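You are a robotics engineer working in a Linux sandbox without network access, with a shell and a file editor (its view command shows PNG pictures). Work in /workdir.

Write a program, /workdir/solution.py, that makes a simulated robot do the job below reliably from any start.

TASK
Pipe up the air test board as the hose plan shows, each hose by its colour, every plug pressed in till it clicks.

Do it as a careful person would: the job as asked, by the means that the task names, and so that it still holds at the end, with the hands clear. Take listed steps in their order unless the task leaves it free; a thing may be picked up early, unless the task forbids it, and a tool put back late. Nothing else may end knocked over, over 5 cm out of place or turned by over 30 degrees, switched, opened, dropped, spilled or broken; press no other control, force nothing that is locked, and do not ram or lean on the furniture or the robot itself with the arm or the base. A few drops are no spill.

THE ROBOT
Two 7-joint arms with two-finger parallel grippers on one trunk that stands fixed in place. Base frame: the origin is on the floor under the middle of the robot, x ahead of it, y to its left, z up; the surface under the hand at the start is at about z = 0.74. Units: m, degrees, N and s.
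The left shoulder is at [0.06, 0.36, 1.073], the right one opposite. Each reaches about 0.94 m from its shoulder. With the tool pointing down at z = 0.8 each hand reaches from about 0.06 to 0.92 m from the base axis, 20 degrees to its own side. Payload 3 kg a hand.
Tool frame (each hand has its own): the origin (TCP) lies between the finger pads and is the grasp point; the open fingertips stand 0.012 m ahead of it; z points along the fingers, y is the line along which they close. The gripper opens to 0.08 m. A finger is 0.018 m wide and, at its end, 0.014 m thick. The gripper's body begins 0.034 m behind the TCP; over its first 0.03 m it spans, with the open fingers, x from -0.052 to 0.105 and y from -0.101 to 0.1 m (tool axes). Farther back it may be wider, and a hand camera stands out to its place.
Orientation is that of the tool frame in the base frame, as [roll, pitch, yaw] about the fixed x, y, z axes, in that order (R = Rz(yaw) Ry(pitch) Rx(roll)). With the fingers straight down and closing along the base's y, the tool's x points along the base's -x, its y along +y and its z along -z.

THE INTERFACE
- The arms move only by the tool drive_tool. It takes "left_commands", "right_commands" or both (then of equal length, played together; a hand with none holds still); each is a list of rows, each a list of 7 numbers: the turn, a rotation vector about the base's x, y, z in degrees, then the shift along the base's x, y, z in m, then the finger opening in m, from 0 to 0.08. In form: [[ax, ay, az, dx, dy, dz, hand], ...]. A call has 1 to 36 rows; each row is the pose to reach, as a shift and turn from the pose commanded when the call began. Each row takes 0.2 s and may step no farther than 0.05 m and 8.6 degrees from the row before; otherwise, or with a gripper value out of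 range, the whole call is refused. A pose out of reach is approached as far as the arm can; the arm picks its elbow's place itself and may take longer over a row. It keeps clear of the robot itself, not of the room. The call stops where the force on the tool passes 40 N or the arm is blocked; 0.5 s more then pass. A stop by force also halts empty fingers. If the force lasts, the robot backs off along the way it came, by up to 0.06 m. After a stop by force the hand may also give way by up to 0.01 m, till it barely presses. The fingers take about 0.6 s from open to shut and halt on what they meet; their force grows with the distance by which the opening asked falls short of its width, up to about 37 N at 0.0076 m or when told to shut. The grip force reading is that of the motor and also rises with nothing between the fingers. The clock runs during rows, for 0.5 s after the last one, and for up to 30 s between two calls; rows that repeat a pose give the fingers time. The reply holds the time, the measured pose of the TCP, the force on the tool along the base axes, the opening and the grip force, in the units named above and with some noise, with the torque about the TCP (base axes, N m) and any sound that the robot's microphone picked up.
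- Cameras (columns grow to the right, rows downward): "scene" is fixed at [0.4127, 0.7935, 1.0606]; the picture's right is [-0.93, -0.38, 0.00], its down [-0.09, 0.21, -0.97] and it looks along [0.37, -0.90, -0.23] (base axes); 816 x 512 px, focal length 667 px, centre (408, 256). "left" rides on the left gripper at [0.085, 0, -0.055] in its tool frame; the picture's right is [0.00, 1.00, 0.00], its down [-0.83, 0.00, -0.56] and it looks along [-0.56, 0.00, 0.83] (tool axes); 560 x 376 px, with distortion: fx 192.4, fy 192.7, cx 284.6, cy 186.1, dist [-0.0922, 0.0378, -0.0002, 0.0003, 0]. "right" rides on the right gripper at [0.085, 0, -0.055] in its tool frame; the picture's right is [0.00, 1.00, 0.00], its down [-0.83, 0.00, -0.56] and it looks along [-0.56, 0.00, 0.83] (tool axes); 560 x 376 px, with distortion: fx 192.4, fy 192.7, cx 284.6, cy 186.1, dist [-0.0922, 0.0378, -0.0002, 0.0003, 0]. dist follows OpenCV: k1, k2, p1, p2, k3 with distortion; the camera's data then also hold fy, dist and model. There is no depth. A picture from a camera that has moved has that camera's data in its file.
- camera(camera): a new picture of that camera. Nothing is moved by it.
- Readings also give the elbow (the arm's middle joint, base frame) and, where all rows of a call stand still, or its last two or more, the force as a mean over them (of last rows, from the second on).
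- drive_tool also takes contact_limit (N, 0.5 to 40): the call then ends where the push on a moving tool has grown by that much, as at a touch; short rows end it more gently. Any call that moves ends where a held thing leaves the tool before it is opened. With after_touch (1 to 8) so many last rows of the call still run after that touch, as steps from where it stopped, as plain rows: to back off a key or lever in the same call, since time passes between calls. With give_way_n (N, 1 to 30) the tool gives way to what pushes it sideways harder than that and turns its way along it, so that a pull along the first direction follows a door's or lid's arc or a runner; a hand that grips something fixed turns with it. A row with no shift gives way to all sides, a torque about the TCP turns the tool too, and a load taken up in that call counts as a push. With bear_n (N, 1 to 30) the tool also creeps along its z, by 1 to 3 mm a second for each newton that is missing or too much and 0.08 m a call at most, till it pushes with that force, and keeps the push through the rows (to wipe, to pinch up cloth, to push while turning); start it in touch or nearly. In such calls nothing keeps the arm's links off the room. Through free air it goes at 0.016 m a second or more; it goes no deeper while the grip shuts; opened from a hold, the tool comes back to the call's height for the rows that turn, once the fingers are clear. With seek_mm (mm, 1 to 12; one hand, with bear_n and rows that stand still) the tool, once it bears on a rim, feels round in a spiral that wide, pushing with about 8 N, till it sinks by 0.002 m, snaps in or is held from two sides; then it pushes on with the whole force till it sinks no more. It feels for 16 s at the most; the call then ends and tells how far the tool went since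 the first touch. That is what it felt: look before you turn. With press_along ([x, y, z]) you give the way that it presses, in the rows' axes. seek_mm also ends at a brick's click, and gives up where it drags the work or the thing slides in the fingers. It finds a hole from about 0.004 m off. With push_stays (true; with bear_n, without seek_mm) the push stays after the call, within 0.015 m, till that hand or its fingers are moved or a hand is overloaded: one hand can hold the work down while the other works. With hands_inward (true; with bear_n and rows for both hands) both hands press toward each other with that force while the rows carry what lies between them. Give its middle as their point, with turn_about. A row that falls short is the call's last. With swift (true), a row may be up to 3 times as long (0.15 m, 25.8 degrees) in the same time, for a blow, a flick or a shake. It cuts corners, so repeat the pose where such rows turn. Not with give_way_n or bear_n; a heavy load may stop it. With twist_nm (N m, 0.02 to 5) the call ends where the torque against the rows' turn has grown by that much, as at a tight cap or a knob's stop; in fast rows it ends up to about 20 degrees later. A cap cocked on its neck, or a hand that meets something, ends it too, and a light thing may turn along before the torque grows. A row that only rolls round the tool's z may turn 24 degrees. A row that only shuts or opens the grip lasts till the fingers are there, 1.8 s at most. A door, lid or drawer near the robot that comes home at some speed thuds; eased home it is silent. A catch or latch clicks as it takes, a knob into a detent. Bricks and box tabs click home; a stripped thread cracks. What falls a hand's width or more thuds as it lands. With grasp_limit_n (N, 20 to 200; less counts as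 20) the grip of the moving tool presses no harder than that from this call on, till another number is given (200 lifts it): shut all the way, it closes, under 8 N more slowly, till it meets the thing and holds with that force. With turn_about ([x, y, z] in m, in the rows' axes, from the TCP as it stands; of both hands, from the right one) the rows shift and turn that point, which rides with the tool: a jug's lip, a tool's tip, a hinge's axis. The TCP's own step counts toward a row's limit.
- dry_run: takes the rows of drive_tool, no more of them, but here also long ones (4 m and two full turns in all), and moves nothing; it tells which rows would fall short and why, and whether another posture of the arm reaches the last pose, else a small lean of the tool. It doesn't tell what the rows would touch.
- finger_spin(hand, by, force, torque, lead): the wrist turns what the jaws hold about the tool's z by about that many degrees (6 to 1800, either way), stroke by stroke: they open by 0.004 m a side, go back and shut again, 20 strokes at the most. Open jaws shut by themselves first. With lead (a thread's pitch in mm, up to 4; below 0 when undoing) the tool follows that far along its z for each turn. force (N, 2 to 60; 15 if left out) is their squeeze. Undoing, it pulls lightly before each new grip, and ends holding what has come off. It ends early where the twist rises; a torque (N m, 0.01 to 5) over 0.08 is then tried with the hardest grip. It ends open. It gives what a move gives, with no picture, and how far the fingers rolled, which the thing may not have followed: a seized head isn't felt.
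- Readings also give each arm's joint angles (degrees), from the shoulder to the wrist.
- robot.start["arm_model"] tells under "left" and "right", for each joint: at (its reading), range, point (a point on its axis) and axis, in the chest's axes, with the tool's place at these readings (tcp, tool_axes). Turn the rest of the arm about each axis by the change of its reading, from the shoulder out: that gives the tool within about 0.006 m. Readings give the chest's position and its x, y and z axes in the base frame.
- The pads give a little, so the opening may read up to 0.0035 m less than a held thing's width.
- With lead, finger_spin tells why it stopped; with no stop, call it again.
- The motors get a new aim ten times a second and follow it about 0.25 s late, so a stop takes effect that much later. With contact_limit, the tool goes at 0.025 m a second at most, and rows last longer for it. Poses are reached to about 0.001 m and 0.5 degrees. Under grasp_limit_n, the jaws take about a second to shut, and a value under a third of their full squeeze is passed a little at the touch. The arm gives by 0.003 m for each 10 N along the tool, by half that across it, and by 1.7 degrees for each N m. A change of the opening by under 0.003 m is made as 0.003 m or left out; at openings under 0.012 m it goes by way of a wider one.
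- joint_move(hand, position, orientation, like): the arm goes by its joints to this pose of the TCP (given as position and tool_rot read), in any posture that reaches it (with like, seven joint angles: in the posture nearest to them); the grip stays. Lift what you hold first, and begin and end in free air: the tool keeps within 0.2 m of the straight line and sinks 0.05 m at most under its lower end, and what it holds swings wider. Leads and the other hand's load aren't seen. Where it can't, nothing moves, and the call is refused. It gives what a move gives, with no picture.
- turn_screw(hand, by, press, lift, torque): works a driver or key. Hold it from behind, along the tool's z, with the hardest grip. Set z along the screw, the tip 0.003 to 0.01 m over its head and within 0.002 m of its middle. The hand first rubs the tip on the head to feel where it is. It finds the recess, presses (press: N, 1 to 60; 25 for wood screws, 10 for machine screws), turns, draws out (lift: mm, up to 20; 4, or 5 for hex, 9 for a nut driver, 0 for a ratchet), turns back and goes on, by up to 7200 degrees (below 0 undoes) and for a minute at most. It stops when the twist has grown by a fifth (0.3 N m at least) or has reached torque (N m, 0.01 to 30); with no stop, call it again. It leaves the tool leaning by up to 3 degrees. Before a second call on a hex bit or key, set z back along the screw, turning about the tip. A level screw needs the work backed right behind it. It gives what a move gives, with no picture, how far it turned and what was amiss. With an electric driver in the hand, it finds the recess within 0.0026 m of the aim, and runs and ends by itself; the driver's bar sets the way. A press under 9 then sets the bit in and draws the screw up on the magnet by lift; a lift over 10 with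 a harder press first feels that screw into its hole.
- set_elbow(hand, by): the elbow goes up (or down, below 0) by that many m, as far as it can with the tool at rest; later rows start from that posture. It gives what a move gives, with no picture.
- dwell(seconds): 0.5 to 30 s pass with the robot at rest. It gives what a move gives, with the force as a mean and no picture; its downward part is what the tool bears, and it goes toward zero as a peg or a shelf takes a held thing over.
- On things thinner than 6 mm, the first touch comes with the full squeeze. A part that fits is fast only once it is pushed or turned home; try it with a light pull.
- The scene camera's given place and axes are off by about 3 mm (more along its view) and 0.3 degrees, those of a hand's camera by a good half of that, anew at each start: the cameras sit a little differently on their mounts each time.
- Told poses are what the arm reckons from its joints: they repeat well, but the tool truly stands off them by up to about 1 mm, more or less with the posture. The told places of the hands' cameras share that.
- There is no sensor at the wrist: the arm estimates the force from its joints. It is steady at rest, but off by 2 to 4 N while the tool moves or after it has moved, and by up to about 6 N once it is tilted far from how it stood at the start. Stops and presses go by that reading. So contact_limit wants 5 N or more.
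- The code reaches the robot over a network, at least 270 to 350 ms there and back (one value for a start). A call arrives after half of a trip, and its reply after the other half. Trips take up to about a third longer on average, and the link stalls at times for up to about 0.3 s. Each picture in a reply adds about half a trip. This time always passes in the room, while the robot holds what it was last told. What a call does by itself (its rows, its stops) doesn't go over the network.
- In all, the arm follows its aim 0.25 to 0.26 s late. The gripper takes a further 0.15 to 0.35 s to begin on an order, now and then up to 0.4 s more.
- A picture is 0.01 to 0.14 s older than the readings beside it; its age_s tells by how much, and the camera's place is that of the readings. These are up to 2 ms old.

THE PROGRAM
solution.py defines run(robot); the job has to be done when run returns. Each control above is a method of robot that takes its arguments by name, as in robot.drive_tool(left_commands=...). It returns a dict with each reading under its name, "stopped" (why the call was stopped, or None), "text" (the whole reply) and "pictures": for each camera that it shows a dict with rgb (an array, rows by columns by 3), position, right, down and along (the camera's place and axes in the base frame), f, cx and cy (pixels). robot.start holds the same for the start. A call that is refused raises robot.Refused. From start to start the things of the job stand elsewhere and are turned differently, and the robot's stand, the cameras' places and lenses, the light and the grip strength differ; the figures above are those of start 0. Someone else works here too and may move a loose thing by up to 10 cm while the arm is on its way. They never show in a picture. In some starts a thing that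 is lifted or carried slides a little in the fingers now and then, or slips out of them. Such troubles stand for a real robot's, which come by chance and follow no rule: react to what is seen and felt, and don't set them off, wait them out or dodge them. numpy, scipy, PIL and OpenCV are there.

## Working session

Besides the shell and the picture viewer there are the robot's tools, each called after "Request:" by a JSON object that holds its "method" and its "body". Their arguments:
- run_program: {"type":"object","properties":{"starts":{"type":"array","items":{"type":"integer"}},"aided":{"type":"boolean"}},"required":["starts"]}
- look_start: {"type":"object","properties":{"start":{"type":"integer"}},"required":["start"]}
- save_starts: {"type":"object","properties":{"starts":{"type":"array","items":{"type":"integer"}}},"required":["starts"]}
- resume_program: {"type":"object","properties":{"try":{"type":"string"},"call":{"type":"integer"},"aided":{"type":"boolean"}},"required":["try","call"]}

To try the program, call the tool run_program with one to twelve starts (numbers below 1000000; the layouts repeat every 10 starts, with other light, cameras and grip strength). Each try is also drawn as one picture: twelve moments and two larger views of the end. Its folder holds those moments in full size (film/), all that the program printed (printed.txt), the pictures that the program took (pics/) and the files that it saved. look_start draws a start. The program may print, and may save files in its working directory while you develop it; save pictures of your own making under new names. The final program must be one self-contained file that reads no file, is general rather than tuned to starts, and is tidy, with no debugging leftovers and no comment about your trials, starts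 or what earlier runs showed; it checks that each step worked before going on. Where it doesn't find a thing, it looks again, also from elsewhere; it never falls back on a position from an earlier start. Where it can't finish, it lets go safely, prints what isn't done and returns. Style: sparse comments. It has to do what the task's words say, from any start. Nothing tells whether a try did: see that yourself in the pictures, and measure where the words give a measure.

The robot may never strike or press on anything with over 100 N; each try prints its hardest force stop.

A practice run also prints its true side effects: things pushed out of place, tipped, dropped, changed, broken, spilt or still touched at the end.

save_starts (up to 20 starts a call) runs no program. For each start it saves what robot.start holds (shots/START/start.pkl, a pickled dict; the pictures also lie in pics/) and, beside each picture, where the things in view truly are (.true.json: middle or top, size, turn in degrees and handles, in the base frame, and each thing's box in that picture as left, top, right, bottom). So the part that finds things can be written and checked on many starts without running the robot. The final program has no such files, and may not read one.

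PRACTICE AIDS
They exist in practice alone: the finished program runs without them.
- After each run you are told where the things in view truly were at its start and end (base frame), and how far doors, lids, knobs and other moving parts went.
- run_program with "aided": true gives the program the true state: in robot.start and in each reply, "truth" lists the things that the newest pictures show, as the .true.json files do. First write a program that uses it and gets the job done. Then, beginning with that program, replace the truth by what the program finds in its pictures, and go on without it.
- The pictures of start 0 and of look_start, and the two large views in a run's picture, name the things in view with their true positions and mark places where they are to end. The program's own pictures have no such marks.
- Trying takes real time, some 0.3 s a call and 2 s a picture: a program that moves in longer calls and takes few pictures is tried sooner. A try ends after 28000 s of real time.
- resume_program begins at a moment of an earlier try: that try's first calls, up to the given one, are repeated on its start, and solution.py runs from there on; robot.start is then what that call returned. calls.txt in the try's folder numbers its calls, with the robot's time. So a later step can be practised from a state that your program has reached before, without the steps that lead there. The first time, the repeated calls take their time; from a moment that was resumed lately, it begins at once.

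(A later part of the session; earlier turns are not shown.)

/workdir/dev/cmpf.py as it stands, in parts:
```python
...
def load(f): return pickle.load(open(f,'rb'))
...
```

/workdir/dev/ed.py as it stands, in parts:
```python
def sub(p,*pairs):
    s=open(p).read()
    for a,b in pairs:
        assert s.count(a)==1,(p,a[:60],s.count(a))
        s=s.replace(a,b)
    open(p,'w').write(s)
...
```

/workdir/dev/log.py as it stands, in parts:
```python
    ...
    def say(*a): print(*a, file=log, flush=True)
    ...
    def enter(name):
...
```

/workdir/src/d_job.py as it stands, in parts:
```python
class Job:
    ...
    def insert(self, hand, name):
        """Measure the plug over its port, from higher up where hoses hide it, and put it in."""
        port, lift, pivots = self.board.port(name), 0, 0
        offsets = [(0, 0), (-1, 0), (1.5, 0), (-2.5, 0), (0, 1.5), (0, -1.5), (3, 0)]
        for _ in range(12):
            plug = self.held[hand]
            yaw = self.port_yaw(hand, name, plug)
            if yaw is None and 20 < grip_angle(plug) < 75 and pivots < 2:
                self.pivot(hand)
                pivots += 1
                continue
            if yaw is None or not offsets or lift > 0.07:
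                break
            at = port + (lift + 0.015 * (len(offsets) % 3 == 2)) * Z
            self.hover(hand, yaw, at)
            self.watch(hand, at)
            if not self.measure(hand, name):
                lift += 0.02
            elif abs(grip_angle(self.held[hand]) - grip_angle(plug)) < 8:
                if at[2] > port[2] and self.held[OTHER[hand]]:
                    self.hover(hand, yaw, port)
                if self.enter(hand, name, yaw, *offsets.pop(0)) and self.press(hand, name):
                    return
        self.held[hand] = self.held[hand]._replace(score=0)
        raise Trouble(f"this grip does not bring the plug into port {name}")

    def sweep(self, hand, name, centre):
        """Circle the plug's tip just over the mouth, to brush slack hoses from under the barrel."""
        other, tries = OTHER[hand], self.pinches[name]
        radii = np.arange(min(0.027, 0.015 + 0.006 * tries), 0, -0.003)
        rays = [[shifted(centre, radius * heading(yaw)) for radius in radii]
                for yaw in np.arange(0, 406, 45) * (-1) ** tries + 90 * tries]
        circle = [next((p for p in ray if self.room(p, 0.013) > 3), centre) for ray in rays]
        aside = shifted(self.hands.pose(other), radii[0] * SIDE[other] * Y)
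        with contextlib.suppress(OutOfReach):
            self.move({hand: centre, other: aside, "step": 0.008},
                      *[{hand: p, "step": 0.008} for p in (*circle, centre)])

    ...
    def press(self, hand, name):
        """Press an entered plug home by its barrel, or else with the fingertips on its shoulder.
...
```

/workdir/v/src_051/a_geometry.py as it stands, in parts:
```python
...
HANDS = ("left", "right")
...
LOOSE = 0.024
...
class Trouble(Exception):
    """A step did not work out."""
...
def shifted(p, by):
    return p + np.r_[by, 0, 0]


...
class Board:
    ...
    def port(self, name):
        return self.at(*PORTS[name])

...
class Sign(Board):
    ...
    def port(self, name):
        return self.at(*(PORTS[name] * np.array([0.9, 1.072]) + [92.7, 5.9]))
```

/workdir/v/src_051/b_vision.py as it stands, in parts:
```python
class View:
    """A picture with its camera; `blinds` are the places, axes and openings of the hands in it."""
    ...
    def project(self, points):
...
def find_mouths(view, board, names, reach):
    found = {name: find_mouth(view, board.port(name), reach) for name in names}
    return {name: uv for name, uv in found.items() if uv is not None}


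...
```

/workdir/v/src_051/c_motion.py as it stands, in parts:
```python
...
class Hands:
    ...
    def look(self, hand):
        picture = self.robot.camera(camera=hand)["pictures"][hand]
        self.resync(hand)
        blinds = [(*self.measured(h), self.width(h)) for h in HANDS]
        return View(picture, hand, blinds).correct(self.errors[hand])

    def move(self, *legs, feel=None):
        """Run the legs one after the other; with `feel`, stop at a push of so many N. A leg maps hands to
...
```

```bash
cd /workdir && cat src/c_motion.py && sed -n 258,302p src/d_job.py
```

```text
class Arm:
    """The arm's kinematics, to tell beforehand which poses it reaches."""

    def __init__(self, start, hand):
        model, chest = start["arm_model"][hand], np.array(start["chest position"])
        self.zero, self.limits = np.radians(model["at"]), np.radians(model["range"])
        self.points, self.axes = np.array(model["point"]) + chest, unit(np.array(model["axis"]))
        u, _, v = np.linalg.svd(np.array(model["tool_axes"]).T)
        self.tool = np.array(model["tcp"]) + chest, u @ v
        self.home = pose((0.69, 0.46 * SIDE[hand], 1.03), 0, 0)
        self.posture = self.follow(self.zero, steps([pose(self.tool[0], 0, 0), self.home]))

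    def forward(self, joints):
        turn, shift, points, axes = np.eye(3), np.zeros(3), [], []
        for point, axis, angle in zip(self.points, self.axes, joints - self.zero):
            points.append(turn @ point + shift)
            axes.append(turn @ axis)
            turn = turn @ turned(axis * angle)
            shift = points[-1] - turn @ point
        at = turn @ self.tool[0] + shift
        return at, turn @ self.tool[1], np.vstack([np.cross(axes, at - np.array(points)).T, np.transpose(axes)])

    def follow(self, joints, path):
        """The joint angles at the end of the path; None if it leads out of reach."""
        low, high = self.limits.T + np.radians([[3], [-3]])
        low[3] = np.radians(40)
        for p in path:
            for _ in range(4):
                at, axes, slope = self.forward(joints)
                error = np.r_[p[:3] - at, cv2.Rodrigues(axes_of(p) @ axes.T)[0].ravel()]
                change = np.zeros(7)
                for _ in range(2):
                    free = slope * ((joints + change).clip(low, high) == joints + change)
                    change = (joints + change).clip(low, high) - joints
                    change += free.T @ np.linalg.solve(free @ free.T + 1e-4 * np.eye(6), error - slope @ change)
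                joints = (joints + change).clip(low, high)
            if np.linalg.norm(error) > 0.004:
                return None
        return joints

    def reaches(self, *poses):
        return self.follow(self.posture, steps([self.home, *poses], 0.05, 10)) is not None

    def eased(self, p):
        """The pose with a lean at which the wrist travels easily."""
        return leaning(p, np.clip(15 + 220 * (np.linalg.norm((p[:3] - self.points[0])[:2]) - 0.74), 15, 45))


def span_of(a, b, step, turn):
    return max(np.linalg.norm(b[:3] - a[:3]) / step, np.linalg.norm(b[3:] - a[3:]) / turn)


def steps(poses, step=0.02, turn=5):
    path = []
    for a, b in zip(poses, poses[1:]):
        count = max(1, int(np.ceil(span_of(a, b, step, turn))))
        path += [a + (b - a) * k / count for k in range(1, count + 1)]
    return path


@functools.lru_cache
def hand_shell(opening):
    """Points on the hand's surface, in the tool's axes."""
    points = []
    for box in hand_boxes(opening):
        pitch = 3.5 if box[1] < 11 and box[0] > -11 else 7 if box[4] > -100 else 14
        lines = [np.linspace(a, b, int((b - a) / pitch) + 2) for a, b in box.reshape(3, 2)]
        cells = np.stack(np.meshgrid(*lines), -1).reshape(-1, 3)
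        points.append(cells[np.any((cells == box[::2]) | (cells == box[1::2]), 1)])
    for a, b in (((75, -58), (93, -46)), ((93, -46), (109, -66)), ((109, -66), (92, -80)), ((75, -58), (30, -90))):
        points += [[(x, y, z) for y in (-12.5, -6, 0, 6, 12.5)] for x, z in np.linspace(a, b, 7)]
    return np.concatenate(points) * MM


def box_gap(points, boxes):
    """Least distance of the points from the boxes; below 0 inside."""
    boxes = np.array(boxes, float)
    out = np.maximum(boxes[:, ::2] - points[:, None], points[:, None] - boxes[:, 1::2])
    return np.min(np.linalg.norm(out.clip(0), axis=2) + out.max(2).clip(None, 0))


def hands_gap(*hands):
    """Least distance in mm between two hands, each given as (pose, opening)."""
    hands = [(p, round(max(opening, 0.013), 3)) for p, opening in hands]
    return min(box_gap((hand_shell(mine)[::3] @ axes_of(p).T + p[:3] - q[:3]) @ axes_of(q) / MM,
                       [*hand_boxes(theirs), (30, 109, -13, 13, -95, -46)])
               for (p, mine), (q, theirs) in itertools.permutations(hands))


class Hands:
    """Both hands: their commanded poses, what they hold, and their cameras."""

    def __init__(self, robot):
        self.robot, self.reading = robot, robot.start
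        self.arms = {h: Arm(robot.start, h) for h in HANDS}
        self.aim = {h: self.measured(h) for h in HANDS}
        self.opening = {h: min(0.08, self.width(h)) for h in HANDS}
        self.held = dict.fromkeys(HANDS)
        self.heard = Counter()
        self.errors = {h: np.zeros(6) for h in HANDS}

    def measured(self, hand):
        axes = Rotation.from_euler("xyz", self.reading[hand + "_tool_rot"], degrees=True).as_matrix()
        return np.array(self.reading[hand + "_position"]), axes

    def width(self, hand):
        return self.reading[hand + "_grip_width"]

    def force(self, hand):
        return np.array(self.reading[hand + "_contact_force"])

    def joints(self, hand):
        return np.radians(self.reading[hand + "_joint angles"])

    def pose(self, hand):
        at, axes = self.aim[hand]
        yaw = wound(hand, yaw_of(np.cross(axes[:, 1], Z)))
        return pose(at, yaw, np.degrees(np.arctan2(axes[:, 2] @ heading(yaw), -axes[2, 2])))

    def resync(self, hand):
        """After a stop the arm's aim is only roughly known: take it from where the hand rests."""
        (at, axes), (aim, aim_axes) = self.measured(hand), self.aim[hand]
        if np.linalg.norm(at - aim) > 0.0016 or np.linalg.norm(turn_of(axes @ aim_axes.T)) > 0.02:
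            self.aim[hand] = at, axes

    def look(self, hand):
        picture = self.robot.camera(camera=hand)["pictures"][hand]
        self.resync(hand)
        blinds = [(*self.measured(h), self.width(h)) for h in HANDS]
        return View(picture, hand, blinds).correct(self.errors[hand])

    def move(self, *legs, feel=None):
        """Run the legs one after the other; with `feel`, stop at a push of so many N. A leg maps hands to
        poses, and may give `step` (m a row), `smooth`, `grip` (hand: opening) and `wait` (rows at its end)."""
        now, grips, rows = {h: self.pose(h) for h in HANDS}, dict(self.opening), []
        used = [h for h in HANDS if any(h in leg or h in leg.get("grip", ()) for leg in legs)]
        for leg in legs:
            grips = {**grips, **leg.get("grip", {})}
            to = {h: leg.get(h, now[h]) for h in used}
            span = max(span_of(now[h], to[h], leg.get("step", 0.04), 7) for h in used)
            smooth = leg.get("smooth", False)
            count = max(1, int(np.ceil(span * (1.5 if smooth else 1))))
            for k in [*range(1, count + 1), *[count] * leg.get("wait", 0)]:
                share = 3 * (k / count) ** 2 - 2 * (k / count) ** 3 if smooth else k / count
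                rows.append({h: (now[h] + (to[h] - now[h]) * share, grips[h]) for h in used})
            now.update(to)
        self.check_path(rows)
        while rows:
            rows = self.send(rows, {"contact_limit": feel} if feel else {})

    def check_path(self, rows):
        hands = {h: (self.pose(h), self.opening[h]) for h in HANDS}
        least = min(5, hands_gap(*hands.values()) - 1)
        for row in rows:
            hands.update(row)
            if hands_gap(*hands.values()) < least:
                raise OutOfReach("the hands would meet")

    def send(self, rows, limits):
        """Drive as many of the rows as fit in one call, and give back the rest."""
        commands = {h: [np.zeros(7)] for h in rows[0]}
        count = 0
        for row in rows[:36]:
            new = {h: np.r_[np.degrees(turn_of(axes_of(p) @ self.aim[h][1].T)), p[:3] - self.aim[h][0], grip]
                   for h, (p, grip) in row.items()}
            if count and any(np.linalg.norm((new[h] - commands[h][-1])[:3]) > 8.4 for h in row):
                break
            for h in row:
                commands[h].append(new[h])
            count += 1
        commands = {h + "_commands": np.array(c[1:]).tolist() for h, c in commands.items()}
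        self.take(self.robot.drive_tool(**commands, **limits))
        stopped, short = self.reading["stopped"], []
        for h, (p, grip) in rows[count - 1].items():
            if "out of reach" in self.reading["text"] and np.linalg.norm(self.measured(h)[0] - p[:3]) > 0.002:
                short.append(h)
            self.aim[h] = self.measured(h) if stopped or h in short else (p[:3], axes_of(p))
            self.opening[h] = 0.0 if self.held[h] else min(0.08, self.width(h)) if stopped else grip
        self.check_grips()
        if stopped:
            raise Trouble(stopped)
        if short:
            raise OutOfReach(f"the {short[0]} hand fell short")
        return rows[count:]

    def take(self, reading):
        self.reading = reading
        for line in reading["text"].split("\n"):
            if line.startswith("heard"):
                self.heard.update(re.findall(r"\w+", line))

    def check_grips(self):
        """A grip with score 0 still holds the hose, but not squarely by a plug."""
        before = dict(self.held)
        for h, grip in before.items():
            if grip and self.width(h) < 0.0012:
                self.held[h] = None
            elif grip and grip.score and not 0.0105 < self.width(h) < 0.015:
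                self.held[h] = grip._replace(score=0)
        if any(self.held[h] is not before[h] for h in HANDS):
            raise Trouble("a plug slipped in the fingers")

    def flipped(self, hand):
        """Whether the wrist has rolled over, so that straight moves run it against its stop."""
        roll, bend = np.degrees(self.joints(hand)[4:6])
        return abs(roll) > 100 and bend < 15

    def unwind(self, hand):
        """Go home by the joints, if the elbow and wrist are not in their usual posture."""
        arm = self.arms[hand]
        if np.abs(self.joints(hand) - arm.posture).max() > np.radians(12):
            self.take(self.robot.joint_move(hand=hand, position=arm.home[:3].tolist(), orientation=[180, 0, 180],
                                            like=np.degrees(arm.posture).tolist()))
            self.aim[hand] = self.measured(hand)

                legs = []
        self.move(*legs, {hand: over}, {**goal, "wait": 1}, feel=GENTLE)

    def watch(self, hand, at):
        """Bring the free hand's camera to where it sees this hand's plug from the side."""
        other = OTHER[hand]
        p = self.beside(hand, self.hands.pose(hand), at)
        if not self.held[other] and span_of(self.hands.pose(other), p, 0.03, 10) > 1:
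            with contextlib.suppress(OutOfReach):
                self.move({other: leaning(shifted(p, 0.08 * Z + 0.07 * SIDE[other] * Y), 15), "grip": {other: 0.08}},
                          {other: p, "step": 0.02, "wait": 1})

    def port_yaw(self, hand, name, plug):
        """The heading with the most room at the port, or None if this grip leaves none."""
        options = []
        inward = -SIDE[hand] * (40 if self.link[0] == "red" else 25 if is_far(name) else 10)
        for yaw in range(-40, 41, 5):
            p = carrying(plug.at, self.board.port(name) + SEAT * Z, self.board.yaw + yaw, grip_angle(plug))
            room = self.room(p, LOOSE, self.seated - {name})
            if room > 4:
                options.append((min(room, 12) - 0.08 * abs(yaw - inward), p))
        for _, p in sorted(options, key=lambda o: -o[0]):
            if self.arms[hand].reaches(self.arms[hand].eased(shifted(p, 0.15 * Z)), shifted(p, 0.11 * Z), p):
                return p[3]
        return None

    def pivot(self, hand):
        """Swing the plug into line with the fingers by pushing its stem against a block."""
        plug, board, angle = self.held[hand], self.board, 15
        swung = Plug(plug.at + 0.0105 * (grip_axis(angle) - plug.axis), grip_axis(angle), plug.score)
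        face, middle, top = ANVIL[1], PORTS["P"][1], ANVIL[5]
        start = carrying(tip_of(plug), board.at(face + 8, middle, top - 8), board.yaw, 10)
        end = carrying(tip_of(swung), board.at(face + 1, middle, top - 8), board.yaw, 10)
        self.bring(hand, shifted(start, 0.035 * Z), board.at(face, middle))
        clear = shifted(end, 0.008 * board.axes[:, 0])
        self.move({hand: start, "step": 0.012}, {hand: end, "step": 0.004, "wait": 2},
                  {hand: clear}, {hand: shifted(clear, 0.04 * Z)})
        self.held[hand] = swung

    def measure(self, hand, name):
        """See how the plug sits in the fingers, against the port mouths round it."""
        colour, port, plug = self.link[0], self.board.port(name), self.held[hand]
        views = [anchor(self.hands.look(h), self.board, PORTS.keys() - self.seated, port) for h in HANDS]
        at, axes = self.hands.measured(hand)
        firm = firmness(axes.T, (0.003, 0.001, 0.003)), firmness(axes.T, (0.12, 0.005, 0.12))
```

```bash
cd /workdir && cat mk.sh dev/log.py dev/ed.py dev/L.sh; ls dev | tr '\n' ' '; echo; grep -n "def height_over" -A32 src/b_vision.py; grep -n "def find_mouths" -A40 src/b_vision.py; ls -d runs/052* 2>/dev/null || ls
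```

```text
#!/bin/bash
# mk.sh [limit] [extra files]
L=${1:-99}; shift
(cat src/[a-e]_*.py; sed "s/^LIMIT = 99/LIMIT = $L/" dev/log.py; for f in "$@"; do cat $f; done) > solution.py && python3 -m py_compile solution.py


# ---- dev wrapper ----
import pickle, traceback, os
LIMIT = 99
TROUBLES = 14
def NEED(a, b): return 1000 * (np.linalg.norm(a[0] - 0.0435 * a[1] - b[0] + 0.0435 * b[1]) + 0.046)
def _dev(job):
    H = job.hands; log = open('log.txt', 'w'); n = [0, 0]; views = []; calls = [globals().get('CALL0', 0)]
    np.set_printoptions(precision=1, suppress=True, linewidth=200)
    def say(*a): print(*a, file=log, flush=True)
    class R:
        def __getattr__(s, k):
            f = getattr(ROBOT, k)
            if not callable(f) or k == 'Refused': return f
            def g(**kw):
                calls[0] += 1; return f(**kw)
            return g
    ROBOT = H.robot; H.robot = R()
    def wrap(o, name, before=None, after=None):
        f = getattr(o, name)
        def g(*a, **k):
            if before: before(*a, **k)
            r = f(*a, **k)
            if after: after(r, *a, **k)
            return r
        setattr(o, name, g)
    def short(h):
        p, A = H.measured(h); p = p * 1000; yaw = yaw_of(np.cross(A[:, 1], Z)); q = (0, 0, 0, yaw, np.degrees(np.arctan2(A[:, 2] @ heading(yaw), -A[2, 2])))
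        return f"{h[0]} {p} y{q[3]:.0f} l{q[4]:.0f} F{np.round(H.force(h)).astype(int)} w{H.width(h)*1000:.1f} q{np.round(np.degrees(H.joints(h))).astype(int)[[0,2,3,4,5,6]]}"
    state = {}
    def pre_send(rows, limits):
        now = {h: (H.pose(h), round(max(H.opening[h], 0.013), 3)) for h in HANDS}; g = r = 999; need = 0
        for row in rows[:36]:
            now.update({h: (p, round(max(o, 0.013), 3)) for h, (p, o) in row.items()})
            g = min(g, hands_gap(*now.values()))
            ends = [(now[h][0][:3] + axes_of(now[h][0]) @ x.at, axes_of(now[h][0]) @ x.axis) for h, x in job.held.items() if x]
            if job.link and ends: ends += [(job.board.port(k) + SEAT * Z, -Z) for k in job.link[1:] if k in job.seated]
            if len(ends) == 2: need = max(need, NEED(*ends))
            if job.sign: r = min([r] + [job.room(p, round(max(o, 0.013), 3)) for p, o in row.values()])
        state.update(g=g, r=r, need=need, used=list(rows[0]))
    def post_take(_, reading):
        t = reading['text']; notes = [l for l in t.split('\n') if l.startswith('heard') or 'reach' in l]
        say(f"  #{calls[0]} t{reading['time_s']:.0f} gap{state.get('g',0):.0f} room{state.get('r',0):.0f} need{state.get('need',0):.0f}", *[short(h) for h in state.get('used', HANDS)], reading['stopped'] or '', *notes)
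    wrap(H, 'send', pre_send); wrap(H, 'take', None, post_take)
    def post_look(v, h):
        d = {k: x for k, x in vars(v).items() if k not in ('grey', 'tints', 'value')}; d['rgb'] = v.rgb.round().clip(0, 255).astype(np.uint8)
        pickle.dump({'view': d, 'held': {h: x and tuple(x) for h, x in job.held.items()}, 'link': job.link, 'seated': job.seated, 'truth': H.reading.get('truth'),
                     'board': job.board and (*job.board.origin, job.board.yaw), 'step': state.get('step')}, open(f'v{calls[0]:04d}.pkl', 'wb'))
        say(f"  #{calls[0]} look {h}")
    wrap(H, 'look', None, post_look)
    def enter(name):
        def f(*a, **k):
            state['step'] = name
            say(f"{name} {[x for x in a if isinstance(x, str)]} after #{calls[0]}")
            if name == 'back_off':
                import sys; say('TROUBLE', sys.exc_info()[1]); n[1] += 1
            if name == 'fetch':
                n[0] += 1
                if len(job.seated) >= 2 * LIMIT: raise SystemExit
            pickle.dump({'aim': H.aim, 'opening': H.opening, 'held': {h: x and tuple(x) for h, x in job.held.items()}, 'errors': H.errors, 'link': job.link, 'seated': job.seated, 'plan': job.plan, 'extra': {k: getattr(job, k) for k in ('unlatched',)},
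                         'board': job.board and (*job.board.origin, job.board.yaw), 'sign': job.sign and (*job.sign.origin[:2], job.sign.yaw)}, open(f's{calls[0]:04d}.pkl', 'wb'))
            if n[1] > TROUBLES: raise SystemExit
        return f
    for name in ('survey', 'fetch', 'catch', 'insert', 'pivot', 'enter', 'press', 'hoist', 'unplug', 'let_go', 'back_off', 'inspect', 'sweep', 'lay_down', 'free_wrist'):
        if hasattr(job, name): wrap(job, name, enter(name))
    def post_measure(r, h, name, *a):
        p = job.held[h]; at, A = H.measured(h); pickle.dump((at + A @ p.at, A @ p.axis, p.score), open(f'm{calls[0]:04d}.pkl', 'wb')); say(f"  measured {r} at {p.at*1000} angle {grip_angle(p):.1f} side {np.degrees(p.axis[1]):.1f} tip {tip_of(p)*1000} score {p.score:.2f}")
    wrap(job, 'measure', None, post_measure)
    wrap(job, 'play', None, lambda r, *a: say(f'  play {r*1000:.1f}'))
    wrap(job, 'inspect', None, lambda r: say('  open', set(PORTS) - job.seated))
    job.say = say
    wrap(job, 'sight', None, lambda p, h, yaw, low: say(f'  sight {p.at*1000} slant {slant_of(p, yaw):.0f} aside {slant_of(p, yaw+90):.0f} score {p.score:.2f}'))
    _ho = height_over
    def ho(views, colour, port):
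        r = _ho(views, colour, port); say(f'  height {r*1000:.1f}'); return r
    globals()['height_over'] = ho


_init = Job.__init__
def _new(self, robot):
    _init(self, robot); _dev(self)
    if 'HOOK' in globals(): HOOK(self)
Job.__init__ = _new
_run = run
def run(robot):
    try: _run(robot)
    except SystemExit: print('limit')
    except Exception: print(traceback.format_exc()[-700:])

def sub(p,*pairs):
    s=open(p).read()
    for a,b in pairs:
        assert s.count(a)==1,(p,a[:60],s.count(a))
        s=s.replace(a,b)
    open(p,'w').write(s)
def block(p,start,end,new):
    s=open(p).read(); i=s.index(start); j=s.index(end,i) if end else len(s); open(p,'w').write(s[:i]+new+s[j:])
A,B,C,D='src/a_geometry.py','src/b_vision.py','src/c_motion.py','src/d_job.py'
#!/bin/bash
awk -v a=$2 -v b=$3 '{ if (match($0,/^  #[0-9]+/)) n=substr($0,4,RLENGTH-3)+0; if (n>=a && n<=b && $0 !~ /look/) print }' runs/$1/log.txt | sed -E 's/ q\[[^]]*\]//g; s/ t[0-9]+ / /' | cut -c1-${4:-130}
L.sh M.sh b1.py b2.py b3.py b4.py b5.py cam.py cases.py cmpf.py dp.py ed.py f1.py f2.py f3.py f4.py f5.py g1.py g2.py hi.py hs.py kin.py lib0.py log.py m1.py m10.py m2.py m3.py m4.py m5.py m6.py m7.py m8.py m9.py ms.py pk.py pk2.py q1.py resume.py s2.py see.py see2.py see3.py see4.py see5.py see6.py show.py sim.py sim2.py sim3.py sim4.py sim5.py sum.py t1.py t2.py t3.py t4.py t5.py t6.py u1.py u2.py u3.py u4.py ver.py w.py w1.py w2.py w3.py w4.py w5.py w6.py w7.py 
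277:def height_over(views, colour, port):
278-    """How far a plug stands over its seat in this port; 0 if it can't be seen.
279-
280-    The search goes by its upper edges, since a pinched hose may look like the barrel's lower end."""
281-    heights, seat = np.arange(-8, 29) * 0.25 * MM, port + SEAT * Z
282-    match = np.zeros(len(heights))
283-    for view in views:
284-        points, normals = outline(view, seat, -Z)
285-        if len(points):
286-            uv = view.project(points + heights[:, None, None] * Z)
287-            inside, outside = (pixels(view.purity(colour), uv + way * normals).clip(0.15, 0.8) for way in (-1.3, 0.9))
288-            match += (inside - outside).clip(0) @ (points[:, 2] > seat[2] + 0.011)
289-    upright = firmness(np.eye(3), (0.0005, 0.0005, 0.002)), firmness(np.eye(3), (0.01, 0.01, 0.01))
290-    fit = fit_plug(views, colour, Plug(seat + heights[match.argmax()] * Z, -Z, 0), *upright, 0.0015)
291-    return (fit.at - seat)[2] if fit.score > 0.25 else 0
292-
293-
294-def centred(view, colour, plug, side):
295-    """The plug shifted along `side` to the middle of its barrel in the picture."""
296-    span = np.linspace(-0.012, 0.012, 97)
297-    barrel = grid(plug.at, plug.axis, side, np.arange(-14, 8) * MM, span)
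298-    cover = view.sample(view.purity(colour), barrel).clip(0.3, 0.6) - 0.3
299-    return plug._replace(at=plug.at + np.median(cover @ span / (cover.sum(1) + 1e-6)).clip(-0.002, 0.002) * side)
300-
301-
302-def firmness(axes, spreads):
303-    return np.array(axes) / np.array(spreads)[:, None]
304-
305-
306-def barrels(view, colour, plane, least, most):
307-    """Barrel-like blobs on a plane of 1 mm cells: (place, way of the tip, half width in mm)."""
308-    mask = np.float32(view.sample(view.purity(colour), plane) > 0.5)
309-    depth = cv2.distanceTransform(np.uint8(mask), cv2.DIST_L2, 5)
124:def find_mouths(view, board, names, reach):
125-    found = {name: find_mouth(view, board.port(name), reach) for name in names}
126-    return {name: uv for name, uv in found.items() if uv is not None}
127-
128-
129-def adjust(views, board, errors, reach):
130-    """Fit the board's place and the two cameras' mounting errors to the port mouths seen."""
131-    seen = [find_mouths(view.correct(errors[view.hand]), board, PORTS, reach) for view in views]
132-    spread = np.r_[0.05, 0.05, 0.002, 0.1, ([0.0015] * 3 + [0.003] * 3) * 2, ([0.0004] * 3 + [0.001] * 3) * len(views)]
133-    first = np.r_[board.origin, np.radians(board.yaw), np.zeros(len(spread) - 4)]
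134-    first[2] = TABLE + PORT_HEIGHT
135-
136-    def unpack(x):
137-        x = first + x * spread
138-        return Board(*x[:3], np.degrees(x[3])), dict(zip(HANDS, x[4:16].reshape(2, 6))), x[16:].reshape(-1, 6)
139-
140-    def misfit(x):
141-        guess, mounts, sways = unpack(x)
142-        rows = [x]
143-        for view, mouths, sway in zip(views, seen, sways):
144-            if mouths:
145-                view.correct(mounts[view.hand], sway)
146-                off = view.project(np.array([guess.port(n) for n in mouths])) - list(mouths.values())
147-                rows.append(np.arcsinh(off.ravel() / 0.15))
148-        return np.concatenate(rows)
149-
150-    fit = least_squares(misfit, np.zeros(len(spread)), max_nfev=25)
151-    good = np.sum(np.abs(fit.fun[len(spread):]).reshape(-1, 2).max(1) < 2)
152-    board, errors, _ = unpack(fit.x)
153-    for view in views:
154-        view.correct(errors[view.hand])
155-    return board, errors, good
156-
157-
158-def anchor(view, board, names, near):
159-    """Shift the camera so that the port mouths round a place fall where the picture has them."""
160-    rows, wants = [np.eye(3) / 0.0008], [np.zeros(3)]
161-    for name, uv in find_mouths(view, board, names, 0.003).items():
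162-        at = board.port(name)
163-        weight = 1 / (0.2 + 3 * np.linalg.norm(at - near))
164-        rows.append((view.project(at - np.eye(3) * 1e-5) - view.project(at)).T / 1e-5 * weight)
runs/052_start170
runs/052_start171
runs/052_start172
runs/052_start173
runs/052_start174
runs/052_start175
runs/052_start176
runs/052_start177
runs/052_start178
runs/052_start183
runs/052_start187
runs/052_start219
```

```bash
cd /workdir && python3 - <<'E'
exec(open('dev/ed.py').read())
sub(D,("""                if self.enter(hand, name, yaw, *offsets.pop(0)) and self.press(hand, name):
                    return
        self.held[hand] = self.held[hand]._replace(score=0)
        raise Trouble(f"this grip does not bring the plug into port {name}")
""","""                try:
                    if self.enter(hand, name, yaw, *offsets.pop(0)) and self.press(hand, name):
                        return
                except Trouble:
                    if not self.held[hand] and name not in self.seated:
                        self.note_loss(name)
                    raise
        self.held[hand] = self.held[hand]._replace(score=0)
        raise Trouble(f"this grip does not bring the plug into port {name}")

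    def note_loss(self, name):
        \"\"\"A plug that slips at its port counts as standing loose in it, unless the mouth is seen open.\"\"\"
        if not any(find_mouths(self.hands.look(h), self.board, {name}, 0.002) for h in HANDS):
            self.seated.add(name)
            self.unlatched, self.inspected = name, False
"""))
E
cat > dev/inj.py <<'E'


def HOOK(job):
    H = job.hands; n = Counter()
    mode = int(abs(H.reading['left_position'][0]) * 1e4 + abs(H.reading['right_position'][1]) * 1e4) % 2
    def drop(hand, why):
        job.say('INJECT', why); print('inject', why)
        job.held[hand] = None
        job.move({"grip": {hand: LOOSE}, "wait": 4})
        raise Trouble("a plug slipped in the fingers")
    push, sweep = job.push, job.sweep
    def p(hand, start, force=None):
        if force is None and job.held[hand]:
            n['p'] += 1
            if n['p'] in (1, 3):
                job.move({hand: shifted(start, -0.002 * Z), "step": 0.004, "wait": 1})
                drop(hand, f'push {n["p"]}')
        return push(hand, start, force)
    def s(hand, name, centre):
        if len(job.seated) == 2 and not n['s']:
            n['s'] = 1
            job.move({hand: shifted(centre, 0.012 * X), "step": 0.008})
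            drop(hand, 'sweep')
        return sweep(hand, name, centre)
    job.push, job.sweep = p, s
E
sed -i "s/'lay_down', 'free_wrist'):/'lay_down', 'free_wrist', 'note_loss'):/" dev/log.py
./mk.sh 2 dev/inj.py
```

```text
(no output)
```

Request:
{"method": "run_program", "body": {"starts": [180,184,229]}}

```text
start 180: the program ran to its end; ended at 489 s after 167 calls; force stops 0; side effects: none; picture: runs/053_start180/film.png
truly, at the start (base frame, m): blue air hose middle [0.643, 0.302, 0.743]; blue hose plug middle [0.678, 0.207, 0.747], turned 31.0 degrees; blue hose plug middle [0.71, 0.226, 0.747], turned -150.0 degrees; blue air hose middle [0.732, -0.446, 0.743]; blue hose plug middle [0.703, -0.349, 0.747], turned 6.0 degrees; blue hose plug middle [0.741, -0.345, 0.747], turned -175.0 degrees; blue air hose middle [0.807, -0.415, 0.743]; blue hose plug middle [0.783, -0.317, 0.747], turned 3.0 degrees; blue hose plug middle [0.821, -0.315, 0.747], turned -178.0 degrees; yellow air hose middle [0.643, -0.453, 0.743]; yellow hose plug middle [0.613, -0.356, 0.747], turned -179.0 degrees; yellow hose plug middle [0.651, -0.352, 0.747], turned -176.0 degrees; yellow air hose middle [0.769, 0.268, 0.743]; yellow hose plug middle [0.765, 0.167, 0.747], turned 10.0 degrees; yellow hose plug middle [0.803, 0.172, 0.747], turned -173.0 degrees; yellow air hose middle [0.877, 0.311, 0.743]
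truly, at the end (base frame, m): blue air hose middle [0.643, 0.302, 0.743]; blue hose plug middle [0.678, 0.207, 0.747], turned 31.0 degrees; blue hose plug middle [0.71, 0.226, 0.747], turned -150.0 degrees; blue air hose middle [0.788, -0.119, 0.844]; blue hose plug middle [0.812, -0.034, 0.808], turned 20.0 degrees; blue hose plug middle [0.706, -0.166, 0.808], turned -60.0 degrees; blue air hose middle [0.807, -0.415, 0.743]; blue hose plug middle [0.783, -0.317, 0.747], turned 3.0 degrees; blue hose plug middle [0.821, -0.315, 0.747], turned -178.0 degrees; yellow air hose middle [0.752, -0.143, 0.855]; yellow hose plug middle [0.664, -0.166, 0.808], turned -95.0 degrees; yellow hose plug middle [0.812, -0.076, 0.808], turned 92.0 degrees; yellow air hose middle [0.769, 0.268, 0.743]; yellow hose plug middle [0.765, 0.167, 0.747], turned 10.0 degrees; yellow hose plug middle [0.803, 0.172, 0.747], turned -173.0 degrees; yellow air hose middle [0.877, 0.311, 0.743]
inject push 1
Trying again: a plug slipped in the fingers
inject push 3
Trying again: a plug slipped in the fingers
inject sweep
Trying again: a plug slipped in the fingers
limit

start 184: the program ran to its end; ended at 485 s after 168 calls; force stops 0; side effects: none; picture: runs/053_start184/film.png
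truly, at the start (base frame, m): blue air hose middle [0.702, 0.344, 0.743]; blue hose plug middle [0.656, 0.254, 0.747], turned -16.0 degrees; blue hose plug middle [0.692, 0.243, 0.747], turned 163.0 degrees; blue air hose middle [0.735, -0.393, 0.743]; blue hose plug middle [0.7, -0.297, 0.747], turned 10.0 degrees; blue hose plug middle [0.738, -0.291, 0.747], turned -172.0 degrees; blue air hose middle [0.836, -0.328, 0.743]; blue hose plug middle [0.872, -0.233, 0.747], turned -31.0 degrees; blue hose plug middle [0.905, -0.253, 0.747], turned 148.0 degrees; yellow air hose middle [0.663, -0.385, 0.743]; yellow hose plug middle [0.622, -0.293, 0.747], turned -172.0 degrees; yellow hose plug middle [0.659, -0.284, 0.747], turned -170.0 degrees; yellow air hose middle [0.787, 0.352, 0.743]; yellow hose plug middle [0.752, 0.257, 0.747], turned -7.0 degrees; yellow hose plug middle [0.79, 0.25, 0.747], turned 169.0 degrees; yellow air hose middle [0.88, 0.319, 0.743]
truly, at the end (base frame, m): blue air hose middle [0.702, 0.344, 0.743]; blue hose plug middle [0.656, 0.254, 0.747], turned -16.0 degrees; blue hose plug middle [0.692, 0.243, 0.747], turned 163.0 degrees; blue air hose middle [0.799, -0.08, 0.839]; blue hose plug middle [0.706, -0.116, 0.808], turned 13.0 degrees; blue hose plug middle [0.812, 0.016, 0.808], turned -85.0 degrees; blue air hose middle [0.836, -0.328, 0.743]; blue hose plug middle [0.872, -0.233, 0.747], turned -31.0 degrees; blue hose plug middle [0.905, -0.253, 0.747], turned 148.0 degrees; yellow air hose middle [0.755, -0.098, 0.843]; yellow hose plug middle [0.664, -0.116, 0.808], turned -94.0 degrees; yellow hose plug middle [0.812, -0.026, 0.808], turned 89.0 degrees; yellow air hose middle [0.787, 0.352, 0.743]; yellow hose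 plug middle [0.752, 0.257, 0.747], turned -7.0 degrees; yellow hose plug middle [0.79, 0.25, 0.747], turned 169.0 degrees; yellow air hose middle [0.88, 0.319, 0.743]
inject push 1
Trying again: a plug slipped in the fingers
inject push 3
Trying again: a plug slipped in the fingers
inject sweep
Trying again: a plug slipped in the fingers
limit

start 229: the program ran to its end; ended at 550 s after 186 calls; force stops 0; side effects: none; picture: runs/053_start229/film.png
truly, at the start (base frame, m): blue air hose middle [0.678, 0.269, 0.743]; blue hose plug middle [0.672, 0.168, 0.747], turned 8.0 degrees; blue hose plug middle [0.71, 0.174, 0.747], turned -173.0 degrees; blue air hose middle [0.669, -0.443, 0.743]; blue hose plug middle [0.675, -0.342, 0.747], turned -14.0 degrees; blue hose plug middle [0.712, -0.351, 0.747], turned 165.0 degrees; blue air hose middle [0.834, -0.409, 0.743]; blue hose plug middle [0.776, -0.326, 0.747], turned 25.0 degrees; blue hose plug middle [0.811, -0.31, 0.747], turned -157.0 degrees; yellow air hose middle [0.599, -0.387, 0.743]; yellow hose plug middle [0.56, -0.294, 0.747], turned -173.0 degrees; yellow hose plug middle [0.597, -0.286, 0.747], turned -171.0 degrees; yellow air hose middle [0.763, 0.325, 0.744]; yellow hose plug middle [0.757, 0.225, 0.747], turned -176.0 degrees; yellow hose plug middle [0.776, 0.226, 0.747], turned 180.0 degrees; yellow air hose middle [0.801, 0.333, 0.744]
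truly, at the end (base frame, m): blue air hose middle [0.783, -0.116, 0.821]; blue hose plug middle [0.812, -0.034, 0.808], turned -92.0 degrees; blue hose plug middle [0.706, -0.166, 0.808], turned 174.0 degrees; blue air hose middle [0.673, -0.444, 0.743]; blue hose plug middle [0.702, -0.351, 0.747], turned -29.0 degrees; blue hose plug middle [0.718, -0.353, 0.747], turned 161.0 degrees; blue air hose middle [0.834, -0.409, 0.743]; blue hose plug middle [0.776, -0.326, 0.747], turned 25.0 degrees; blue hose plug middle [0.811, -0.31, 0.747], turned -157.0 degrees; yellow air hose middle [0.755, -0.146, 0.842]; yellow hose plug middle [0.664, -0.166, 0.808], turned -96.0 degrees; yellow hose plug middle [0.812, -0.076, 0.808], turned 86.0 degrees; yellow air hose middle [0.764, 0.325, 0.744]; yellow hose plug middle [0.758, 0.225, 0.747], turned -177.0 degrees; yellow hose plug middle [0.776, 0.226, 0.747], turned -175.0 degrees; yellow air hose middle [0.801, 0.334, 0.744]
inject push 1
Trying again: a plug slipped in the fingers
inject push 3
Trying again: a plug slipped in the fingers
inject sweep
Trying again: a plug slipped in the fingers
Trying again: the right hand missed its plug
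limit
```

```bash
cd /workdir && for s in 180 184 229; do echo == $s; grep -vE "^  #|measured|sight" runs/053_start$s/log.txt | sed 's/after //' | tr '\n' ';' | cut -c1-1900; echo; done
```

```text
== 180
survey [] #0;fetch [] #11;catch ['left'] #19;hoist ['right'] #19;insert ['right', 'SLIDE OUT'] #29;pivot ['right'] #29;enter ['right', 'SLIDE OUT'] #35;press ['right', 'SLIDE OUT'] #36;INJECT push 1;note_loss ['SLIDE OUT'] #38;back_off [] #40;TROUBLE a plug slipped in the fingers;unplug ['SLIDE OUT'] #43;insert ['right', 'SLIDE OUT'] #49;enter ['right', 'SLIDE OUT'] #52;press ['right', 'SLIDE OUT'] #53;  height -0.4;insert ['left', '3 A'] #59;enter ['left', '3 A'] #64;sweep ['left', '3 A'] #64;press ['left', '3 A'] #66;INJECT push 3;note_loss ['3 A'] #68;back_off [] #70;TROUBLE a plug slipped in the fingers;unplug ['3 A'] #74;insert ['left', '3 A'] #80;enter ['left', '3 A'] #84;sweep ['left', '3 A'] #84;press ['left', '3 A'] #86;  height 0.1;fetch [] #92;catch ['left'] #100;hoist ['right'] #100;insert ['right', 'SLIDE BACK'] #112;pivot ['right'] #112;enter ['right', 'SLIDE BACK'] #122;INJECT sweep;note_loss ['SLIDE BACK'] #124;back_off [] #126;TROUBLE a plug slipped in the fingers;catch ['right'] #129;hoist ['left'] #129;insert ['right', 'SLIDE BACK'] #139;pivot ['right'] #139;enter ['right', 'SLIDE BACK'] #145;sweep ['right', 'SLIDE BACK'] #145;press ['right', 'SLIDE BACK'] #147;  height -0.5;insert ['left', '3 B'] #153;enter ['left', '3 B'] #158;sweep ['left', '3 B'] #158;press ['left', '3 B'] #160;  height -0.2;fetch [] #167;

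== 184
survey [] #0;fetch [] #12;catch ['left'] #20;hoist ['right'] #20;insert ['left', 'SLIDE OUT'] #30;pivot ['left'] #30;enter ['left', 'SLIDE OUT'] #36;press ['left', 'SLIDE OUT'] #37;INJECT push 1;note_loss ['SLIDE OUT'] #39;back_off [] #41;TROUBLE a plug slipped in the fingers;unplug ['SLIDE OUT'] #44;insert ['left', 'SLIDE OUT'] #50;enter ['left', 'SLIDE OUT'] #53;press ['left', 'SLIDE OUT'] #54;  height -0.2;insert ['right', '3 A'] #60;enter ['right', '3 A'] #65;sweep ['right', '3 A'] #65;press ['right', '3 A'] #67;INJECT push 3;note_loss ['3 A'] #69;back_off [] #71;TROUBLE a plug slipped in the fingers;unplug ['3 A'] #76;insert ['right', '3 A'] #82;enter ['right', '3 A'] #86;sweep ['right', '3 A'] #86;press ['right', '3 A'] #88;  height -0.8;fetch [] #95;catch ['left'] #103;hoist ['right'] #103;insert ['right', 'SLIDE BACK'] #113;pivot ['right'] #113;enter ['right', 'SLIDE BACK'] #119;INJECT sweep;note_loss ['SLIDE BACK'] #121;back_off [] #123;TROUBLE a plug slipped in the fingers;catch ['right'] #126;hoist ['left'] #126;insert ['right', 'SLIDE BACK'] #136;pivot ['right'] #136;enter ['right', 'SLIDE BACK'] #146;sweep ['right', 'SLIDE BACK'] #146;press ['right', 'SLIDE BACK'] #148;  height -0.9;insert ['left', '3 B'] #154;enter ['left', '3 B'] #159;sweep ['left', '3 B'] #159;press ['left', '3 B'] #161;  height 0.1;fetch [] #168;

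== 229
survey [] #0;fetch [] #11;catch ['right'] #19;hoist ['left'] #19;insert ['right', 'SLIDE OUT'] #29;pivot ['right'] #29;enter ['right', 'SLIDE OUT'] #35;press ['right', 'SLIDE OUT'] #36;INJECT push 1;note_loss ['SLIDE OUT'] #38;back_off [] #40;TROUBLE a plug slipped in the fingers;catch ['right'] #43;hoist ['left'] #43;insert ['right', 'SLIDE OUT'] #53;pivot ['right'] #53;enter ['right', 'SLIDE OUT'] #59;press ['right', 'SLIDE OUT'] #60;  height -0.7;insert ['left', '3 A'] #66;enter ['left', '3 A'] #72;sweep ['left', '3 A'] #72;press ['left', '3 A'] #74;INJECT push 3;note_loss ['3 A'] #76;back_off [] #78;TROUBLE a plug slipped in the fingers;unplug ['3 A'] #82;insert ['left', '3 A'] #88;enter ['left', '3 A'] #92;sweep ['left', '3 A'] #92;press ['left', '3 A'] #94;  height 0.3;fetch [] #100;catch ['left'] #108;hoist ['right'] #108;insert ['right', 'SLIDE BACK'] #118;pivot ['right'] #118;enter ['right', 'SLIDE BACK'] #124;INJECT sweep;note_loss ['SLIDE BACK'] #126;back_off [] #128;TROUBLE a plug slipped in the fingers;unplug ['SLIDE BACK'] #131;back_off [] #137;TROUBLE the right hand missed its plug;catch ['right'] #140;hoist ['left'] #140;insert ['right', 'SLIDE BACK'] #150;pivot ['right'] #150;enter ['right', 'SLIDE BACK'] #163;sweep ['right', 'SLIDE BACK'] #163;press ['right', 'SLIDE BACK'] #165;  height -0.6;insert ['left', '3 B'] #171;enter ['left', '3 B'] #176;sweep ['left', '3 B'] #176;press ['left', '3 B'] #178;  height 0.2;fetch [] #186;
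```

```bash
cd /workdir && rm -f v/a.png && cat src/a_geometry.py src/b_vision.py > /tmp/lib.py && python3 - <<'E'
exec(open('/tmp/lib.py').read())
import pickle
from PIL import Image
tiles=[]
for run,ns in (('053_start229',(39,40)),('053_start229',(127,128)),('053_start180',(39,40))):
    row=[]
    for n in ns:
        d=pickle.load(open(f'runs/{run}/v{n:04d}.pkl','rb'))
        v=View.__new__(View); vars(v).update(d['view']); rgb=v.rgb
        b=Board(*d['board']); name='SLIDE OUT' if n<100 else 'SLIDE BACK'
        uv=v.project(b.port(name)[None])[0]
        im=np.ascontiguousarray(rgb.copy()); cv2.circle(im,(int(uv[0]),int(uv[1])),14,(255,0,255),1)
        row.append(im); print(run,n,uv)
    tiles.append(np.hstack(row))
Image.fromarray(np.vstack(tiles)).save('v/a.png')
E
```

```text
053_start229 39 [233.26199459 150.09054956]
053_start229 40 [283.2791046  217.84290086]
053_start229 127 [233.17481789 150.04257436]
053_start229 128 [295.68083287 200.00338883]
053_start180 39 [234.02615756 145.91545994]
053_start180 40 [284.19655133 222.69253266]
```

View /workdir/v/a.png

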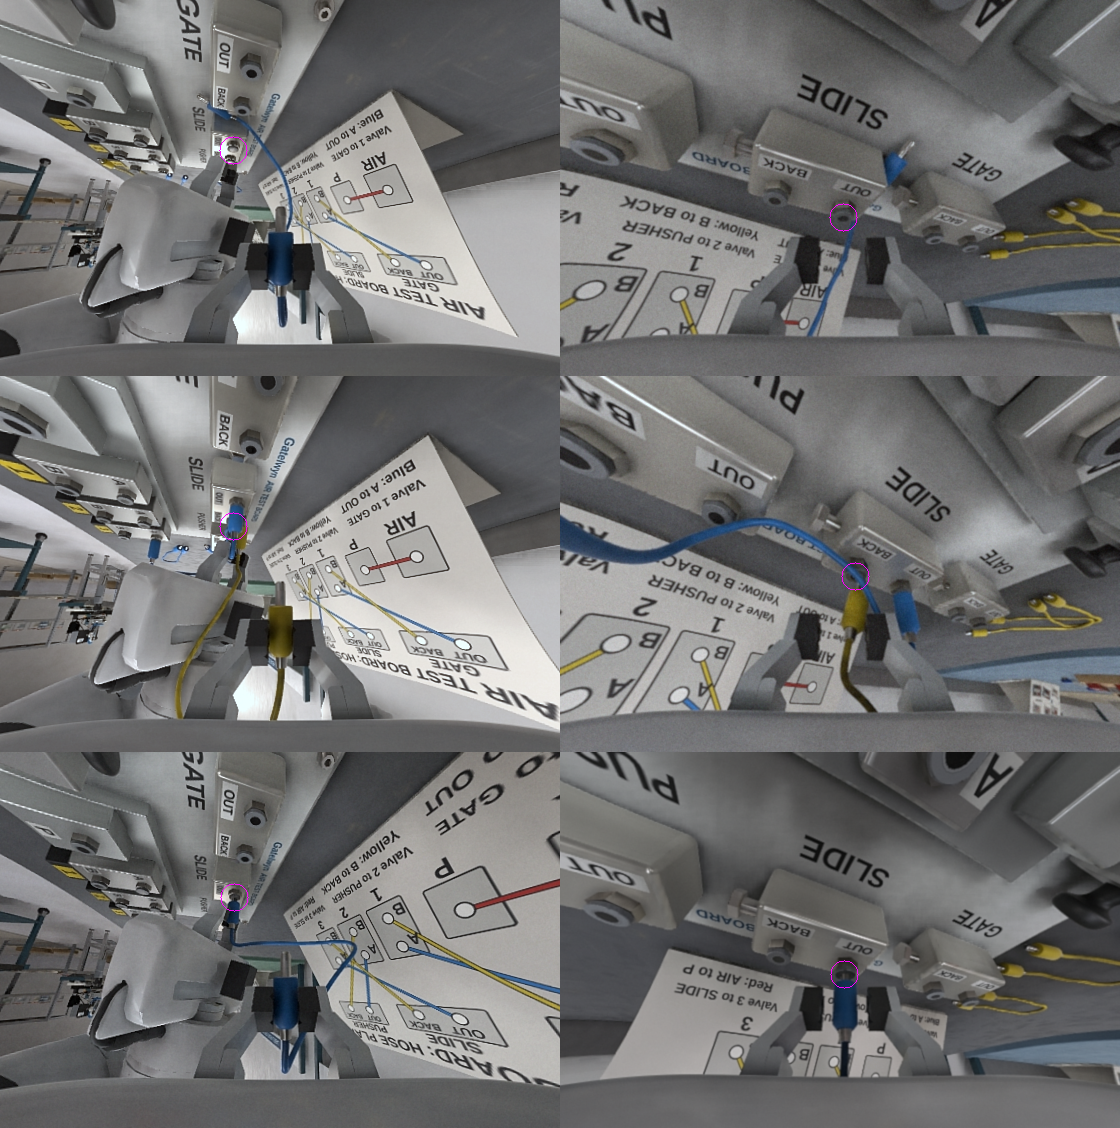

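```bash
cd /workdir && cat src/*.py > solution.py && python3 -m py_compile solution.py && awk 'length>120' solution.py | wc -l && diff v/final_051.py solution.py; cp solution.py v/final_054.py; cp -r src v/src_054
```

```text
0
1114,1115c1114,1120
<                 if self.enter(hand, name, yaw, *offsets.pop(0)) and self.press(hand, name):
<                     return
---
>                 try:
>                     if self.enter(hand, name, yaw, *offsets.pop(0)) and self.press(hand, name):
>                         return
>                 except Trouble:
>                     if not self.held[hand] and name not in self.seated:
>                         self.note_loss(name)
>                     raise
1117a1123,1128
> 
>     def note_loss(self, name):
>         """A plug that slips at its port counts as standing loose in it, unless the mouth is seen open."""
>         if not any(find_mouths(self.hands.look(h), self.board, {name}, 0.002) for h in HANDS):
>             self.seated.add(name)
>             self.unlatched, self.inspected = name, False
```

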